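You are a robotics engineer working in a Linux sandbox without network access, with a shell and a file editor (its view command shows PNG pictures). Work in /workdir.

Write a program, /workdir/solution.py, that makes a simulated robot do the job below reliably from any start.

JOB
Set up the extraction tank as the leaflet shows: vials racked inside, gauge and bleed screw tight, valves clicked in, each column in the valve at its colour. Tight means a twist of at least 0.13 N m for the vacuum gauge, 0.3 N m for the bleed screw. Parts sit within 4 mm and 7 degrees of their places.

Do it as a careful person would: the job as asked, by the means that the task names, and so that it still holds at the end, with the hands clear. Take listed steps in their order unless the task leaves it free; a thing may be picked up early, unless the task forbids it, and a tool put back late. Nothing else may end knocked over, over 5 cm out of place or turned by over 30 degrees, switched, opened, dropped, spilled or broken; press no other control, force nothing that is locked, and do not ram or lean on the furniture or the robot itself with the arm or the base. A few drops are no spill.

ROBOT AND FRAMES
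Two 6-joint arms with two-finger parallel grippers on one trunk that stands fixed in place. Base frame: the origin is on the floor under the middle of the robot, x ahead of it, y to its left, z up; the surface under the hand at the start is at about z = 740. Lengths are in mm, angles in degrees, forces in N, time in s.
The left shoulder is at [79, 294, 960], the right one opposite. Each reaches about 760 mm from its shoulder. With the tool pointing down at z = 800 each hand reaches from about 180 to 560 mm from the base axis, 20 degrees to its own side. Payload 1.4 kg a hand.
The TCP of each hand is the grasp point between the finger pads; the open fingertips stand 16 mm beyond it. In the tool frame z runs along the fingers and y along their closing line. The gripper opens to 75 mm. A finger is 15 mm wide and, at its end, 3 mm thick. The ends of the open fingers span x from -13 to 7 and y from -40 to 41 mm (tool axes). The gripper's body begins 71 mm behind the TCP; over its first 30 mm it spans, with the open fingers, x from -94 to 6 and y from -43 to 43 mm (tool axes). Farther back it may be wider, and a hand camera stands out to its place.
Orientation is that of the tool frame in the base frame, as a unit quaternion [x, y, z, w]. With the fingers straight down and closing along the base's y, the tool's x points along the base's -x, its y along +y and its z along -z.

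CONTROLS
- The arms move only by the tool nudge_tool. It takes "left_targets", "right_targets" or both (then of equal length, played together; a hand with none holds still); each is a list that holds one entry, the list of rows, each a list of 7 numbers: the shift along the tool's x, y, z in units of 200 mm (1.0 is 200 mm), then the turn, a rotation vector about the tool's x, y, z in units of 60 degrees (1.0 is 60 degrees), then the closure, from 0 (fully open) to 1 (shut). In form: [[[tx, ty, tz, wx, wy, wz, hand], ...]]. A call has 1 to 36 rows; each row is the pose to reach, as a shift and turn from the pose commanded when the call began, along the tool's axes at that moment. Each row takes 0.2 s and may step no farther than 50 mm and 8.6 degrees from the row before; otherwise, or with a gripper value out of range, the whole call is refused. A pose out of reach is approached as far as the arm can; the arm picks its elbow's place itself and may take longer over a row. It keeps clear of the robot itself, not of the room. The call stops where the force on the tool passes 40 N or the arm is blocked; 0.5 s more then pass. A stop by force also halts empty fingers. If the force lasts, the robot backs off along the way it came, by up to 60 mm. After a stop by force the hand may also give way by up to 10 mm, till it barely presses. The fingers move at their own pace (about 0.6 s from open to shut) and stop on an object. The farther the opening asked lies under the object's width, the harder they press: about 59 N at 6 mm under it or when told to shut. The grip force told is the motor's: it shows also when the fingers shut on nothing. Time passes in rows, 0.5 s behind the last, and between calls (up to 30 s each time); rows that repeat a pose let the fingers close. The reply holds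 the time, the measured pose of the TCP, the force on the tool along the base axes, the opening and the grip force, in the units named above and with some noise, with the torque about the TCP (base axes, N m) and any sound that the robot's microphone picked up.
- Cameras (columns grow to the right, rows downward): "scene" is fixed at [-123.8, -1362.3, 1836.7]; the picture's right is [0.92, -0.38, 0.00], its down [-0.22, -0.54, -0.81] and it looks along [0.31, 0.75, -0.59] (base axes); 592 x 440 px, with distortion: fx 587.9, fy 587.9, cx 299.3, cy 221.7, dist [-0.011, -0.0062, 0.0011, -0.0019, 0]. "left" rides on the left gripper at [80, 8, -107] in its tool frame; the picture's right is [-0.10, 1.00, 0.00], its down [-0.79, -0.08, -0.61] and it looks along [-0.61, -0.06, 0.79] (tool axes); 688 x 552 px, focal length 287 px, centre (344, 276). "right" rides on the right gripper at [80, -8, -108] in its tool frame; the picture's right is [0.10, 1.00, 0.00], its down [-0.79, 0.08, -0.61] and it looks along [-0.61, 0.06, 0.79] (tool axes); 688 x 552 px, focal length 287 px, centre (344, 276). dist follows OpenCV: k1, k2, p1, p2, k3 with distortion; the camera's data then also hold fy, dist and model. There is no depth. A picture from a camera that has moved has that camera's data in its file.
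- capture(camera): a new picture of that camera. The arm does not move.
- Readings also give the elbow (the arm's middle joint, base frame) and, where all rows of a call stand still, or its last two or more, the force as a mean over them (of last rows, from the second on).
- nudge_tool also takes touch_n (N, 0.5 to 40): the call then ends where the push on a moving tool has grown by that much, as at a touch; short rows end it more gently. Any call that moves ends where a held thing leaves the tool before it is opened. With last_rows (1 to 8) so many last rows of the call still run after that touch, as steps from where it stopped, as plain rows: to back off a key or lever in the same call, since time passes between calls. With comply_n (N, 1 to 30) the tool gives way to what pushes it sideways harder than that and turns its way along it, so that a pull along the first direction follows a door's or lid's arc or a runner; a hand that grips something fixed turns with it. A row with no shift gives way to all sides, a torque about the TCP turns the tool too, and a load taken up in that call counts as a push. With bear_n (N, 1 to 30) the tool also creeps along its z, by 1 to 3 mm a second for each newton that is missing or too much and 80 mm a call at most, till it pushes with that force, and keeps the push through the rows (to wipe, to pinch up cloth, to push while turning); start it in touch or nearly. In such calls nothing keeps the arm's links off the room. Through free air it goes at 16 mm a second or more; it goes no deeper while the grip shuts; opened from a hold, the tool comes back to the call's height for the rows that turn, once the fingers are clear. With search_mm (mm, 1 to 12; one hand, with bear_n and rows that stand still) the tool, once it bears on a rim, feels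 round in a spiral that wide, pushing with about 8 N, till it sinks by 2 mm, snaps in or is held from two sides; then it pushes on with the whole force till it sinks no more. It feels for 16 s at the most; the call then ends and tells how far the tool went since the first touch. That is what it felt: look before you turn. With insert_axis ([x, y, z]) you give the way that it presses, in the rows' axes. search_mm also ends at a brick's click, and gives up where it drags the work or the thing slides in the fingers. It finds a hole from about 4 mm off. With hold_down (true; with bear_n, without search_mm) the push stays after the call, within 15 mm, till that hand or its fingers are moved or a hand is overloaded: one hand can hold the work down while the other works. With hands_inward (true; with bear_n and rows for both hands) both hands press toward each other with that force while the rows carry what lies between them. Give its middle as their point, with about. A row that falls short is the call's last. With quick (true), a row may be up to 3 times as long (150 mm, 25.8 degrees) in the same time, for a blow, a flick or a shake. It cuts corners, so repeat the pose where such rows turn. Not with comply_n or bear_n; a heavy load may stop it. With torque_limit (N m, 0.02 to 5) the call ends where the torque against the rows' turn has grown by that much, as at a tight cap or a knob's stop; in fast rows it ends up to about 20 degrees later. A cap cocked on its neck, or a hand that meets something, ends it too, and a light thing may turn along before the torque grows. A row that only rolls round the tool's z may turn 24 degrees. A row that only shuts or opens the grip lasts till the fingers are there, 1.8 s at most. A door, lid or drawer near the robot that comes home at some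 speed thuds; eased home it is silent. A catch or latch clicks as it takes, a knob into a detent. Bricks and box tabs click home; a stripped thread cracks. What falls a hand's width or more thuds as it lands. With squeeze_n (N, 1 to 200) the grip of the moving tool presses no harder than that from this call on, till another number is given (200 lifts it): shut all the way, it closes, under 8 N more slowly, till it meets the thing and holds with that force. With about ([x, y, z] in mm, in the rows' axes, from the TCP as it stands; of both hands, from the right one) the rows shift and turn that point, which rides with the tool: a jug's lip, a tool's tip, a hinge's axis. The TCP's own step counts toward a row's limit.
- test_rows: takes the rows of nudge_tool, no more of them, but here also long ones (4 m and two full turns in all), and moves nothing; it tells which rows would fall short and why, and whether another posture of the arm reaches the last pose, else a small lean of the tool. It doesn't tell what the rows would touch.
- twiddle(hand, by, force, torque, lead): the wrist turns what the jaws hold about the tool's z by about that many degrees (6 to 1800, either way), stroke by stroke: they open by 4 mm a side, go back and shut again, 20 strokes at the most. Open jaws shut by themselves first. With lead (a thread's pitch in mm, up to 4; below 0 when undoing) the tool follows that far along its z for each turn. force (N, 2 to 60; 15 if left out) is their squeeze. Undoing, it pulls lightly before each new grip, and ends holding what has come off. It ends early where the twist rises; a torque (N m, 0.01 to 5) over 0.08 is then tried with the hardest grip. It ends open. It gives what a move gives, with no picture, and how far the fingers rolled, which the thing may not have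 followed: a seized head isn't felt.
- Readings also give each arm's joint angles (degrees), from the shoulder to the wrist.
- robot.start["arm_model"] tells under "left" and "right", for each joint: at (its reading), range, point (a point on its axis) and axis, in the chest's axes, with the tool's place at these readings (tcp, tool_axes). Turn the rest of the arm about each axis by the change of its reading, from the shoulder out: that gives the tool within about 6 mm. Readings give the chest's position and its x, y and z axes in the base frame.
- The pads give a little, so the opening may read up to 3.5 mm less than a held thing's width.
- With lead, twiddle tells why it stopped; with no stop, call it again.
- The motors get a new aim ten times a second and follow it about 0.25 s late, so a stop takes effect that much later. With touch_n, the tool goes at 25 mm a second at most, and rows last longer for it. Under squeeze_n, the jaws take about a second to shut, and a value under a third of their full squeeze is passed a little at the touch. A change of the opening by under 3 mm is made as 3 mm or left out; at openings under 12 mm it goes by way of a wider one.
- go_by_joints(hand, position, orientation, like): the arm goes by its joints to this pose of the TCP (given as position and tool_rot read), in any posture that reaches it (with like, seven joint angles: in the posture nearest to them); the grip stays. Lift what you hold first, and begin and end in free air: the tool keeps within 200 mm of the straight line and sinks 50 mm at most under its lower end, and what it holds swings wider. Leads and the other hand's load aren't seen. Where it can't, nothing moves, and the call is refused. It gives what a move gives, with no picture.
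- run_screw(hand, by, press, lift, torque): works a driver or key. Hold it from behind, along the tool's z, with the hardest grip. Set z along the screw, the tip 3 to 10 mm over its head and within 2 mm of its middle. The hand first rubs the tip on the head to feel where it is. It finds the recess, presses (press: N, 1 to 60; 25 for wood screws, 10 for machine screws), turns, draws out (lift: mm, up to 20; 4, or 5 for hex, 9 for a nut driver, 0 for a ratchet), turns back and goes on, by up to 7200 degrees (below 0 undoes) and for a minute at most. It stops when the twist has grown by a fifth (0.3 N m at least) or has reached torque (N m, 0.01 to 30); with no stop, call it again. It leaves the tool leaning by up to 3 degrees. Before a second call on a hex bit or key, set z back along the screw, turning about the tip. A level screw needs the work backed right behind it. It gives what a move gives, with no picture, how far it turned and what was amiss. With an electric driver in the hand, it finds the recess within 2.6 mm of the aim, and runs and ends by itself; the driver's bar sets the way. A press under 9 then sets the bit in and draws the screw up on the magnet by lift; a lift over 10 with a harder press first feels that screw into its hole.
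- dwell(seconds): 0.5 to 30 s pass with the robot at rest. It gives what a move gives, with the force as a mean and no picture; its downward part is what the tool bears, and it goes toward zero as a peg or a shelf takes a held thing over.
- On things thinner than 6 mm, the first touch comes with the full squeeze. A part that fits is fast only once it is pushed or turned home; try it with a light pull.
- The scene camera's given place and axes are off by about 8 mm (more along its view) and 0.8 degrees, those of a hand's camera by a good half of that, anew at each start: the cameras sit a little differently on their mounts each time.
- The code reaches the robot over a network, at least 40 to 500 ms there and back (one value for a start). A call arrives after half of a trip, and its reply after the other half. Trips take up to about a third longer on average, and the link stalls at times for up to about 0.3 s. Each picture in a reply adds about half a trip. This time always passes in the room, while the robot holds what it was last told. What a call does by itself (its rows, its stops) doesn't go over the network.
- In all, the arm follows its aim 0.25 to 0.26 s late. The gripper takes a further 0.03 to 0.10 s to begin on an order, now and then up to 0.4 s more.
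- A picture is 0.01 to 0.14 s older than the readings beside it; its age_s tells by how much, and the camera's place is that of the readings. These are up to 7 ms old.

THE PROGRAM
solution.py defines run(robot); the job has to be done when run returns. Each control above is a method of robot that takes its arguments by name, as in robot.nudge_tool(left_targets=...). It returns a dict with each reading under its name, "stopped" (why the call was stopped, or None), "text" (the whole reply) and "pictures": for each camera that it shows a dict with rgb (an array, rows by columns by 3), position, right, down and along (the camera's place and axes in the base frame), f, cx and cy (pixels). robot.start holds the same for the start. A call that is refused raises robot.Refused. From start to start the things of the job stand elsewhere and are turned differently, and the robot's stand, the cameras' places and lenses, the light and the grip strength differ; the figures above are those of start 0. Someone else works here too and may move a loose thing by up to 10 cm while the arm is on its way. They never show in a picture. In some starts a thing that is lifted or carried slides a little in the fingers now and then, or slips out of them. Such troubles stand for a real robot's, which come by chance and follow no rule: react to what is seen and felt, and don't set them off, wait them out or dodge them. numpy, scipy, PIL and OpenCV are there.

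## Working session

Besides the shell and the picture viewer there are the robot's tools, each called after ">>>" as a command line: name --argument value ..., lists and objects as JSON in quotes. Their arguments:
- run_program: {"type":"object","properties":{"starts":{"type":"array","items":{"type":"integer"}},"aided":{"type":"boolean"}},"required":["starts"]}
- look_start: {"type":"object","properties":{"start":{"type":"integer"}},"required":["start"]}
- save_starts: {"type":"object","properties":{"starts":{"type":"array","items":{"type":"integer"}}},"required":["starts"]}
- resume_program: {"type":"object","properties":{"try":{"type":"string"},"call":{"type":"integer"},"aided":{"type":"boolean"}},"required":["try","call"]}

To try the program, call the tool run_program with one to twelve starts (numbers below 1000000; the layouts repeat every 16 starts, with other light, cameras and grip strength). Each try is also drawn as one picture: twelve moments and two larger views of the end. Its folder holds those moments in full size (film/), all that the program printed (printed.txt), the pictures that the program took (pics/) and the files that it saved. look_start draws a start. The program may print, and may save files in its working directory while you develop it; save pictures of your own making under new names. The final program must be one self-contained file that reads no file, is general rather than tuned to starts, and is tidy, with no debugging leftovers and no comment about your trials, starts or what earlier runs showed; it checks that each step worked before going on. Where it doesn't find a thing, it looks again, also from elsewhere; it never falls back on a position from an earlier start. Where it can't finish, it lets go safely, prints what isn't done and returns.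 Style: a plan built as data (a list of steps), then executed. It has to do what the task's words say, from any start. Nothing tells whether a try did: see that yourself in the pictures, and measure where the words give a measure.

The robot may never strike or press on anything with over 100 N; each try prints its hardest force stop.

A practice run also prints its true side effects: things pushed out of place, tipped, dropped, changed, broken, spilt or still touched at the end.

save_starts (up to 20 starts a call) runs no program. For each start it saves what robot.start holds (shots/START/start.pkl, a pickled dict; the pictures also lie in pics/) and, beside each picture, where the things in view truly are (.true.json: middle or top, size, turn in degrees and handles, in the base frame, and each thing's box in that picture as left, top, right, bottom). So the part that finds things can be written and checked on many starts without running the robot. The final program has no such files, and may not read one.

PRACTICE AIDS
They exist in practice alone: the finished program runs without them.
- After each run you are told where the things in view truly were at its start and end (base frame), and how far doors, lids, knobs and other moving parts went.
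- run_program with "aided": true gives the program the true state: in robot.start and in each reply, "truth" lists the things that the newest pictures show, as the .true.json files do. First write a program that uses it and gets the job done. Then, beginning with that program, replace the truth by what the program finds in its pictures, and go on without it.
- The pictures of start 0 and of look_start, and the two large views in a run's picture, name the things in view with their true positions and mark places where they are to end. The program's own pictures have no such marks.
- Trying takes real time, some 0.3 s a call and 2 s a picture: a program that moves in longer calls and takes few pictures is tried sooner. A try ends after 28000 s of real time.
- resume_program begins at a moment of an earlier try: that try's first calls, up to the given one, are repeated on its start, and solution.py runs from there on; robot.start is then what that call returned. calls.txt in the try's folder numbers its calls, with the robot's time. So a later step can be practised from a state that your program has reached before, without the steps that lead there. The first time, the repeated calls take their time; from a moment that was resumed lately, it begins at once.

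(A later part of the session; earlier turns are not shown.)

```bash
cd /workdir; wc -l src/*.py dev/*.py; ls runs | head -80
```

```text
   286 src/a_motion.py
   185 src/b_shapes.py
   460 src/c_sight.py
   222 src/d_search.py
   138 src/e_room.py
   220 src/f_eyes.py
   197 src/g_grips.py
   418 src/h_hands.py
   122 src/i_job.py
    16 dev/ba.py
    76 dev/ba2.py
    46 dev/ba3.py
    42 dev/base0.py
    34 dev/base1.py
    22 dev/brief.py
    34 dev/cal.py
    11 dev/calls.py
    71 dev/dims.py
    58 dev/dims2.py
    47 dev/dry.py
    10 dev/edge.py
    21 dev/evalfit.py
    28 dev/exp10.py
    64 dev/exp11.py
    30 dev/exp6.py
    27 dev/exp8.py
     3 dev/exp9.py
    34 dev/exp_head.py
    20 dev/expcal.py
    64 dev/fingers.py
    34 dev/fitk.py
    13 dev/gt.py
    33 dev/gt7.py
   101 dev/head.py
    28 dev/kfit.py
    26 dev/kfit2.py
    43 dev/kin.py
    31 dev/lib.py
    38 dev/pick.py
    29 dev/plan_test.py
    14 dev/plot.py
    52 dev/rep.py
    15 dev/sheet.py
    19 dev/show.py
    43 dev/srch.py
    17 dev/stiff.py
    23 dev/sv.py
    11 dev/svshow.py
    10 dev/t.py
    21 dev/topview.py
     8 dev/truth.py
    17 dev/twist.py
    11 dev/zoom.py
  3643 total
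002_start0
003_start0
003_start10
003_start2
003_start4
004_start0
004_start10
004_start2
004_start3
005_start0
005_start13
005_start3
005_start6
006_start0
006_start1
006_start10
006_start11
006_start2
006_start3
006_start4
006_start5
006_start6
006_start7
006_start8
006_start9
007_start0
007_start2
007_start6
007_start8
008_start0
008_start1
008_start13
008_start14
008_start15
008_start4
008_start6
008_start9
009_start0
009_start13
009_start14
009_start2
009_start3
009_start4
009_start8
010_start0
010_start1
010_start10
010_start11
010_start12
010_start13
010_start14
010_start15
010_start4
010_start5
010_start6
010_start7
011_start0
011_start1
011_start13
011_start2
011_start3
011_start4
```

```bash
cd /workdir; cat src/a_motion.py src/b_shapes.py
```

```text
from collections import namedtuple
from functools import cached_property, lru_cache
from itertools import product

import cv2
import numpy as np
from scipy.spatial.transform import Rotation

UP = np.array([0.0, 0.0, 1.0])
BENCH = 740.0
JOINTS = [0, 1, 3, 4, 5, 6]
SPRINGS = np.array([80.0, 80.0, 80.0, 10.0, 10.0, 10.0])     # N m per radian
DEAD_BAND = np.radians([0.43, 0.86, 0.6, 0.6, 0.4, 0.52])    # first guess, refined while moving
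BACKLASH = np.radians([0.15, 0.06, 0.0, 0.05, 0.08, 0.06])
LINK_MASSES = [1.5, 1.0, 0.45, 0.4, 0.7]
FULL_OPENING = 75.0


class Trouble(Exception):
    """A step did not work as it should."""


# ---------------------------------------------------------------- geometry

def unit(v):
    v = np.asarray(v, float)
    return v / np.maximum(np.linalg.norm(v, axis=-1, keepdims=True), 1e-12)


def norm(v):
    return float(np.linalg.norm(v))


def cross(a, b):
    return np.array([a[1] * b[2] - a[2] * b[1], a[2] * b[0] - a[0] * b[2], a[0] * b[1] - a[1] * b[0]])


def angle_about(axis, a, b):
    """The turn in radians about a unit axis that takes a toward b."""
    return np.arctan2(axis @ cross(a, b), a @ b - (a @ axis) * (b @ axis))


def turn(v):
    return cv2.Rodrigues(np.asarray(v, float))[0]


def turn_of(R):
    return Rotation.from_matrix(R).as_rotvec()


def frame(p=(0, 0, 0), R=np.eye(3)):
    T = np.eye(4)
    T[:3, :3], T[:3, 3] = R, p
    return T


def inverse(T):
    return frame(-T[:3, :3].T @ T[:3, 3], T[:3, :3].T)


def apply(T, points):
    return np.asarray(points, float) @ T[:3, :3].T + T[:3, 3]


def shifted(T, d):
    return frame(T[:3, 3] + d, T[:3, :3])


def blend(A, B, s):
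    return frame(A[:3, 3] + s * (B[:3, 3] - A[:3, 3]),
                 turn(s * turn_of(B[:3, :3] @ A[:3, :3].T)) @ A[:3, :3])


def gap(A, B):
    """Distance in mm and angle in degrees between two frames."""
    return norm(A[:3, 3] - B[:3, 3]), np.degrees(norm(turn_of(A[:3, :3] @ B[:3, :3].T)))


def spin(degrees):
    return turn([0, 0, np.radians(degrees)])


def heading(v):
    return float(np.degrees(np.arctan2(v[1], v[0])))


def wrap(degrees, period=360.0):
    return (degrees + period / 2) % period - period / 2


def tool(p, yaw=0.0, pitch=0.0):
    """Tool frame that faces along yaw; pitch 0 points down, 90 points level. The pads stay upright."""
    return frame(p, spin(yaw) @ turn([0, -np.radians(pitch), 0]) @ np.diag([-1.0, 1.0, -1.0]))


# ---------------------------------------------------------------- arms

class Chain:
    """Kinematics of one arm."""

    def __init__(self, model, chest):
        self.at = np.radians(np.array(model["at"])[JOINTS])
        self.low, self.high = np.radians(np.array(model["range"])[JOINTS]).T
        self.points = np.array(model["point"])[JOINTS] + chest
        self.axes = unit(np.array(model["axis"])[JOINTS])
        axes = Rotation.from_matrix(np.array(model["tool_axes"]).T).as_matrix()
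        self.home = frame(np.array(model["tcp"]) + chest, axes)
        self.home_wrist = self.points[4] + self.axes[4] * (self.axes[4] @ (self.points[5] - self.points[4]))
        self.wrist = apply(inverse(self.home), self.home_wrist)
        self.low[2] = self.at[2] - angle_about(self.axes[1], *np.diff(self.points[1:4], axis=0))    # elbow straight

    def forward(self, q):
        """The tool frame, and a point on and the direction of each joint's axis."""
        R, t = np.eye(3), np.zeros(3)
        points, axes = np.empty((6, 3)), np.empty((6, 3))
        for j in range(6):
            points[j], axes[j] = R @ self.points[j] + t, R @ self.axes[j]
            R = R @ turn(self.axes[j] * (q[j] - self.at[j]))
            t = points[j] - R @ self.points[j]
        return frame(t, R) @ self.home, points, axes

    def jacobian(self, q):
        T, points, axes = self.forward(q)
        return np.vstack([np.cross(axes, T[:3, 3] - points).T, axes.T])

    def solve(self, T):
        """Joint angles with the elbow up for a tool frame, whatever their ranges; None if it is too far."""
        (post, shoulder, elbow, knee), (pan, pitch, _, _, bend, roll) = self.points[:4], self.axes
        wrist = apply(T, self.wrist)
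        first = angle_about(pan, self.home_wrist - post, wrist - post)
        back = turn(-first * pan)
        R, wrist = back @ T[:3, :3] @ self.home[:3, :3].T, post + back @ (wrist - post)
        fifth = np.arccos(np.clip(pitch @ R @ roll * np.sign(pitch @ cross(roll, bend)), -1, 1)) - self.at[4]
        total = angle_about(pitch, turn(fifth * bend) @ roll, R @ roll)
        sixth = angle_about(roll, pitch, (turn(total * pitch) @ turn(fifth * bend)).T @ R @ pitch)
        span = wrist - turn(total * pitch) @ (self.home_wrist - knee) - shoulder
        upper, lower = elbow - shoulder, knee - elbow
        cosine = (span @ span - upper @ upper - lower @ lower) / (2 * norm(upper) * norm(lower))
        if abs(cosine) > 1:
            return None
        third = np.arccos(cosine) + self.low[2] - self.at[2]
        second = angle_about(pitch, upper + turn(third * pitch) @ lower, span)
        return wrap(self.at + [first, second, third, total - second - third, fifth, sixth], 2 * np.pi)

    def weight_torques(self, q):
        T, points, axes = self.forward(q)
        centres = np.array([(points[1] + points[2]) / 2, (points[2] + points[3]) / 2,
                            (points[3] + points[4]) / 2, points[4], points[5] + 30 * T[:3, 2]])
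        moments = np.array(LINK_MASSES)[:, None] * centres
        torques = np.zeros(6)
        for j in range(1, 6):
            lever = moments[j - 1:].sum(0) - sum(LINK_MASSES[j - 1:]) * points[j]
            torques[j] = -9.81e-3 * (lever[1] * axes[j, 0] - lever[0] * axes[j, 1])
        return torques


class Drive:
    """Moves one arm by joint paths and makes up for its soft, sticky joints."""

    def __init__(self, name, start):
        self.name = name
        self.chain = Chain(start["arm_model"][name], np.array([0.0, 0.0, round(start["chest position"][2])]))
        self.closure = max(0.0, 1 - start[name + "_opening"] / FULL_OPENING)
        self.q = None
        self.read(start)
        self.lag = np.stack([np.zeros(6), DEAD_BAND], 1)          # per joint: bias and half dead band
        self.lag_cov = np.array([np.diag([0.01 ** 2, (0.4 * w) ** 2]) for w in DEAD_BAND])
        self.anchor()

    def read(self, reply):
        name = self.name
        self.told = frame(reply[name + "_position"], Rotation.from_quat(reply[name + "_tool_rot"]).as_matrix())
        rough = np.radians(np.array(reply[name + "_joint angles"])[JOINTS])
        T = self.chain.forward(rough)[0]
        J = self.chain.jacobian(rough) * np.array([10, 10, 10, 1e3, 1e3, 1e3])[:, None]
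        error = np.r_[10 * (self.told[:3, 3] - T[:3, 3]), 1e3 * turn_of(self.told[:3, :3] @ T[:3, :3].T)]
        self.motors = rough + np.linalg.solve(J.T @ J + 1e6 * np.eye(6), J.T @ error)
        self.trail(self.motors if self.q is None else self.q)
        self.opening = reply[name + "_opening"]
        self.grip_force = reply[name + "_grip_force"]
        self.force = np.array(reply[name + "_contact_force"])
        self.torque = np.array(reply[name + "_ft_torque"])

    def trail(self, before):
        """The joints stay where they were before, as far as the gears' backlash lets them."""
        self.q = np.clip(before, self.motors - BACKLASH, self.motors + BACKLASH)

    def anchor(self):
        """Takes the command to be where the arm is, after a call that moved it by itself."""
        self.aim = self.motors.copy()
        self.way = np.zeros(6)
        self.lag[:, 0] = 0
        self.unsettle(0.015)

    def unsettle(self, radians):
        self.lag_cov[:, 0, 0] += radians ** 2

    def aims(self, path, wrench=None):
        """Commanded joint angles that make the arm follow a path while it pushes with a wrench."""
        out, way, mark = [], self.way.copy(), self.q.copy()
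        for k, q in enumerate(path):
            moving = np.abs(q - mark) > np.radians(0.04)
            way[moving] = np.sign(q - mark)[moving]
            mark[moving] = q[moving]
            aim = q + self.lag[:, 0] + self.lag[:, 1] * way
            if wrench is not None:
                aim = aim + self.chain.jacobian(q).T @ (wrench[k] * [1e-3, 1e-3, 1e-3, 1, 1, 1]) / SPRINGS
            out.append(np.clip(aim, self.chain.low + 0.004, self.chain.high - 0.004))
        return out, way

    def learn(self, before):
        """Updates the friction model from where a move through free air has ended."""
        travel = np.abs(self.q - before).max()
        for j in range(6):
            P = self.lag_cov[j] + np.diag([(0.0012 + 0.012 * min(travel, 1.0)) ** 2, 0.0003 ** 2])
            h = np.array([1.0, self.way[j]])
            gain = P @ h / (h @ P @ h + 0.0006 ** 2)
            self.lag[j] += gain * (self.aim[j] - self.q[j] - h @ self.lag[j])
            self.lag[j, 1] = np.clip(self.lag[j, 1], 0.2 * DEAD_BAND[j], 2.5 * DEAD_BAND[j])
            self.lag_cov[j] = P - np.outer(gain, h @ P)

    def row(self, origin, aim):
        T = origin @ self.chain.forward(aim)[0]
        return [float(v) for v in np.r_[T[:3, 3] / 200, np.degrees(turn_of(T[:3, :3])) / 60, self.closure]]


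class Body:
    """Both arms, and the calls that move them."""

    def __init__(self, robot):
        self.robot = robot
        self.drives = {name: Drive(name, robot.start) for name in ("left", "right")}
        self.snaps = 0                            # how often something has been heard to snap in

    def take(self, reply):
        for drive in self.drives.values():
            drive.read(reply)
        self.snaps += any(line.startswith("heard") and ("snap" in line or "click" in line) for line in reply["text"].splitlines())
        return reply

    def readings(self):
        return {name: (drive.q, drive.opening) for name, drive in self.drives.items()}

    def send(self, aims, **options):
        """Plays commanded joint paths of equal length; says whether they ran to their end."""
        drives = [self.drives[name] for name in aims]
        rows = {drive.name: [] for drive in drives}
        last = {drive.name: drive.aim for drive in drives}
        for k in range(len(aims[drives[0].name])):
            steps = [gap(d.chain.forward(last[d.name])[0], d.chain.forward(aims[d.name][k])[0]) for d in drives]
            parts = int(max(max(mm / 44, degrees / 7.6) for mm, degrees in steps)) + 1
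            for name in rows:
                rows[name] += [last[name] + (aims[name][k] - last[name]) * (i + 1) / parts for i in range(parts)]
                last[name] = aims[name][k]
        for first in range(0, len(rows[drives[0].name]), 36):
            targets = {}
            for drive in drives:
                origin = inverse(drive.chain.forward(drive.aim)[0])
                batch = rows[drive.name][first:first + 36]
                targets[drive.name + "_targets"] = [[drive.row(origin, aim) for aim in batch]]
                drive.aim = batch[-1]
            reply = self.take(self.robot.nudge_tool(**targets, **options))
            if reply["stopped"] or "reach" in reply["text"]:
                for drive in drives:
                    drive.anchor()
                return False
        return True

    def follow(self, paths, wrenches=None, slop=np.inf, **options):
        """Moves along joint paths, one per arm; a miss of under slop mm is put down to the joints' friction."""
        count = max(len(path) for path in paths.values())
        aims, before = {}, {}
        for name, path in paths.items():
            drive = self.drives[name]
            before[name] = drive.q
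            aims[name], drive.way = drive.aims(path, (wrenches or {}).get(name))
            aims[name] += [aims[name][-1]] * (count - len(path))
        done = self.send(aims, **options)
        for name, path in paths.items() if done else ():
            drive, came = self.drives[name], before[name].copy()
            for q in path:
                came = np.where(np.abs(q - path[-1]) > np.radians(1), q, came)
            drive.trail(came)
            if gap(drive.told, drive.chain.forward(path[-1])[0])[0] < slop:
                drive.learn(before[name])
        return done

# ---------------------------------------------------------------- shapes

# Colours of upward faces, as multiples of the bench's colour.
TONES = {
    "black": (0.39, 0.4, 0.42), "hole": (0.18, 0.18, 0.18), "white": (1.45, 1.45, 1.47), "grey": (1.22, 1.25, 1.28),
    "floor": (1.06, 1.14, 1.13), "slate": (0.72, 0.78, 0.88), "teal": (0.53, 0.8, 0.95), "brown": (0.64, 0.42, 0.33),
    "brass": (1.2, 0.93, 0.3), "red": (1.21, 0.47, 0.45), "yellow": (1.41, 1.18, 0.39), "green": (0.44, 0.96, 0.57),
    "blue": (0.43, 0.7, 1.33), "purple": (0.81, 0.53, 1.1), "glass": None,
}
COLOURS = ["red", "yellow", "green", "blue", "purple"]
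PITCH = 34.0                                      # between ports, and between the rack's holes
SLOTS = [PITCH * (k - 2) for k in range(5)]
STORES = [48.0 * (k - 2) for k in range(5)]       # holes of the strips that the small parts come in
STUD = 111.6
FACES = [(0, 1, 2), (4, 5, 6), (0, 1, 4), (2, 3, 6), (0, 2, 4), (1, 3, 5)]
SEAMS = [(a, a | bit) for a in range(8) for bit in (1, 2, 4) if not a & bit]


def brick(x, y, z, tone):
    """A box; a single number stands for a half width."""
    x, y = [(-v, v) if np.isscalar(v) else v for v in (x, y)]
    return np.array([[a, b, c] for a in x for b in y for c in z], float), tone


def rod(radius, z, tone, x=0.0):
    return np.array([x, 0.0, radius, *z]), tone


def walls(x, y, thickness, z, tone):
    return [brick(x, sorted((s * y, s * (y - thickness))), z, tone) for s in (-1, 1)] + \
           [brick(sorted((s * x, s * (x - thickness))), y - thickness, z, tone) for s in (-1, 1)]


def spaced(a, b, step):
    count = max(1, int(round(norm(b - a) / step)))
    return a + (b - a) * ((np.arange(count) + 0.5) / count)[:, None]


class Shape:
    """A rigid thing made of six-sided bricks and of rods along its z."""

    def __init__(self, *solids, shaded_to=-np.inf):
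        self.shaded_to = shaded_to                # edges under this height are lost in the thing's own shadow
        bricks = [(data, tone) for data, tone in solids if data.ndim == 2]
        rods = [(data, tone) for data, tone in solids if data.ndim == 1]
        self.corners = np.array([data for data, _ in bricks]).reshape(-1, 8, 3)
        self.rods = np.array([data for data, _ in rods]).reshape(-1, 5)
        self.opaque = np.array([TONES[tone] is not None for _, tone in bricks], bool)
        self.tones = np.array([TONES[tone] for _, tone in bricks + rods if TONES[tone]])
        a, b, c = (self.corners[:, list(k)] for k in zip(*FACES))
        normals = unit(np.cross(b - a, c - a))
        normals *= np.sign(((a - self.corners.mean(1, keepdims=True)) * normals).sum(2, keepdims=True))
        self.normals, self.offsets = normals, (normals * a).sum(2)
        ends = [self.rods[:, [0, 1, k]] + self.rods[:, [2]] * [x, y, 0]
                for k in (3, 4) for x, y in ((1, 0), (-1, 0), (0, 1), (0, -1))]
        self.extremes = np.vstack([self.corners.reshape(-1, 3)] + ends)
        self.centre = (self.extremes.min(0) + self.extremes.max(0)) / 2
        self.half = self.extremes.max(0) - self.centre
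        self.radius = np.linalg.norm(self.extremes - self.centre, axis=1).max()

    def cast(self, eye, rays):
        """For each unit ray from the eye: how far it goes, and the tone and the normal of what it hits."""
        reach, normals = [], []
        if self.opaque.any():
            faces = self.normals[self.opaque]
            slope = (rays @ faces.reshape(-1, 3).T).reshape(len(rays), -1, 6)
            t = (self.offsets[self.opaque] - faces @ eye) / np.where(np.abs(slope) < 1e-9, 1e-9, slope)
            entering = np.where(slope < 0, t, -np.inf)
            near = entering.max(2)
            reach.append(np.where((near > 0) & (near < np.where(slope >= 0, t, np.inf).min(2)), near, np.inf))
            normals.append(faces[np.arange(len(faces)), entering.argmax(2)])
        if len(self.rods):
            start, flat = eye[:2] - self.rods[:, :2], rays[:, :2]
            a, b = (flat ** 2).sum(1, keepdims=True) + 1e-12, flat @ start.T
            square = b ** 2 - a * ((start ** 2).sum(1) - self.rods[:, 2] ** 2)
            root = np.sqrt(np.maximum(square, 0))
            caps = (self.rods[:, 3:] - eye[2]) / np.where(np.abs(rays[:, 2]) < 1e-9, 1e-9, rays[:, 2])[:, None, None]
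            side = (-b - root) / a
            near, far = np.maximum(side, caps.min(2)), np.minimum((-b + root) / a, caps.max(2))
            reach.append(np.where((square > 0) & (near > 0) & (near < far), near, np.inf))
            radial = np.dstack([(start + side[..., None] * flat[:, None]) / self.rods[:, 2:3], np.zeros_like(side)])
            normals.append(np.where((side < near)[..., None], -np.sign(rays[:, 2])[:, None, None] * UP, radial))
        reach = np.hstack(reach)
        rows, first = np.arange(len(rays)), reach.argmin(1)
        return reach[rows, first], self.tones[first], np.concatenate(normals, 1)[rows, first]

    def edges(self, eye, step):
        """Points and directions of the edges and outlines that may show from the eye."""
        points, directions = [], []
        for corners, normals, offsets in zip(*(a[self.opaque] for a in (self.corners, self.normals, self.offsets))):
            facing = np.abs(corners @ normals.T - offsets)[:, normals @ eye > offsets] < 1e-3
            flat = abs(corners[1, 2] - corners[0, 2]) < 0.2
            for a, b in SEAMS:
                if (facing[a] & facing[b]).any() and (a & b & 1 or not flat):
                    points.append(spaced(corners[a], corners[b], step))
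                    directions.append(np.tile(unit(corners[b] - corners[a]), (len(points[-1]), 1)))
        for x, y, radius, low, high in self.rods:
            angles = np.linspace(0, 2 * np.pi, max(8, int(2 * np.pi * radius / step)), endpoint=False)
            ring = np.c_[np.cos(angles), np.sin(angles), 0 * angles]
            for z in ([high] if high - low < 0.2 else [low, high]):
                points.append([x, y, z] + radius * ring)
                directions.append(np.cross(UP, ring))
            away = eye[:2] - [x, y]
            if high - low > 1 and norm(away) > radius:
                for sign in (-1, 1):
                    angle = np.arctan2(away[1], away[0]) + sign * np.arccos(radius / norm(away))
                    foot = np.array([x + radius * np.cos(angle), y + radius * np.sin(angle), low])
                    points.append(spaced(foot, foot + (high - low) * UP, step))
                    directions.append(np.tile(UP, (len(points[-1]), 1)))
        points, directions = np.vstack(points), np.vstack(directions)
        return points[points[:, 2] > self.shaded_to], directions[points[:, 2] > self.shaded_to]

    @cached_property
    def cloud(self):
        """Points on the surface, a few millimetres apart."""
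        points = []
        for corners in self.corners:
            for a, b, c in FACES:
                u, v = corners[b] - corners[a], corners[c] - corners[a]
                s, t = (w.reshape(-1, 1) for w in np.meshgrid(*(np.linspace(0, 1, int(norm(w) / 8) + 2) for w in (u, v))))
                points.append(corners[a] + s * u + t * v + s * t * (corners[b | c] - corners[b] - v))
        for x, y, radius, low, high in self.rods:
            s, t = np.meshgrid(np.linspace(0, 2 * np.pi, int(0.8 * radius) + 6, endpoint=False),
                               np.linspace(low, high, int((high - low) / 8) + 2))
            points.append(np.c_[x + radius * np.cos(s.ravel()), y + radius * np.sin(s.ravel()), t.ravel()])
        points = np.vstack(points)
        return points[np.unique(np.round(points / 1.5), axis=0, return_index=True)[1]]

    def distance(self, points):
        """How far each point is from the shape at least; below zero inside."""
        found = [np.full(len(points), np.inf)]
        if len(self.corners):
            beyond = (points @ self.normals.reshape(-1, 3).T).reshape(len(points), -1, 6) - self.offsets
            found.append(beyond.max(2).min(1))
        for x, y, radius, low, high in self.rods:
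            found.append(np.maximum(np.hypot(points[:, 0] - x, points[:, 1] - y) - radius,
                                    np.maximum(low - points[:, 2], points[:, 2] - high)))
        return np.min(found, 0)


def decal(z):
    return z, z + 0.1


SHAPES = {
    "tank": Shape(brick(142, 50, (0, 7), "black"), brick(130.2, 39, (7, 12.7), "floor"),
                  *walls(130, 39, 7, (12.7, 92), "glass"), *walls(130.4, 39.2, 7.5, (92, 92.7), "black")),
    "rack": Shape(brick(121, 30, (0, 2.8), "teal"), brick(99.8, 14, (2.8, 9.2), "teal"), brick(99.8, 14, (32, 51.7), "teal"),
                  *[brick(sorted((92.4 * s, 99.8 * s)), 14, (9.2, 32), "teal") for s in (-1, 1)],
                  *[brick(sorted((92.4 * s, 99.8 * s)), 9.6, (51.7, 69.3), "teal") for s in (-1, 1)]),
    "lid": Shape(brick(122, 31, (0, 6), "black"), brick(130, 39, (6, 11.9), "grey"), brick(126, 15.1, (11.9, 25.6), "grey"),
                 *[brick((x - 12, x + 12), y, decal(11.9), colour)
                   for x, colour in zip(SLOTS, COLOURS) for y in ((-35, -19), (19, 35))],
                 *[rod(3.3, decal(25.6), "hole", x) for x in SLOTS],
                 *[rod(4.8, (25.6, 37), "grey", x) for x in (-STUD, STUD)], shaded_to=10),
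    "strip": Shape(brick(117.8, 16, (0, 14), "slate"), *[rod(3.8, decal(14), "hole", x) for x in STORES]),
    "tray": Shape(brick(117.8, 19, (0, 24.3), "slate")),
    "vial": Shape(rod(7.4, (0, 66), "brown"), rod(6.3, decal(66), "hole")),
    "gauge": Shape(rod(9.3, (0, 14.5), "brass"), rod(20, (14.5, 33), "black"), rod(18.2, decal(33), "white")),
    "screw": Shape(rod(9.1, (0, 13.3), "brass"), rod(13, (13.3, 26), "brass")),
    "valve": Shape(rod(3.1, (0, 10), "white"), rod(5.6, (10, 18), "black"), rod(7.2, (18, 32), "black"),
                   rod(3.8, decal(32), "hole")),
    **{colour: Shape(rod(3, (0, 10), "white"), rod(7.4, (10, 23), "white"), rod(7.4, (23, 54.5), colour),
                     rod(7.4, (54.5, 67.7), "white"), rod(9.6, (67.7, 70), "white")) for colour in COLOURS},
}

TRUNK = Shape(brick((-65, 158), 428, (780, 855), "black"), brick((-70, 10), 40, (855, 1500), "black"),
              *[brick((0, 120), (y - 55, y + 55), (855, 1030), "black") for y in (-300, 300)])

# Cuts through a finger along the tool's z: z, front x, back x, thickness.
FINGER = np.array([[16, 4, -3, 2], [13, 6.5, -6.3, 2.5], [6, 6.5, -12.5, 3.7], [-2, 6.5, -19.1, 5.2],
                   [-12, 6.5, -25.3, 6.8], [-27, 6.5, -34.8, 12.9], [-42, 6.5, -45, 19.3], [-71, 6.5, -94, 24]])


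@lru_cache(maxsize=None)
def gripper(opening, side):
    """The hand in its tool frame; side is 1 for the left hand and -1 for the right."""
    fingers = [(np.array([[cut[1 + a], sign * (opening / 2 + b * cut[3]), cut[0]]
                          for a in (0, 1) for b in (0, 1) for cut in pair]), "black")
               for sign in (-1, 1) for pair in zip(FINGER, FINGER[1:])]
    return Shape(*fingers, brick((-94, 7), max(43, opening / 2 + 22), (-101, -71), "black"),
                 brick((-80, 2), opening / 2 + 1, (-71, -62), "black"),
                 rod(33, (-215, -101), "black", -44), brick((69, 92), (-8 * side - 12, -8 * side + 12), (-125, -96), "glass"),
                 brick((-15, 80), 12, (-143, -120), "glass"))
```

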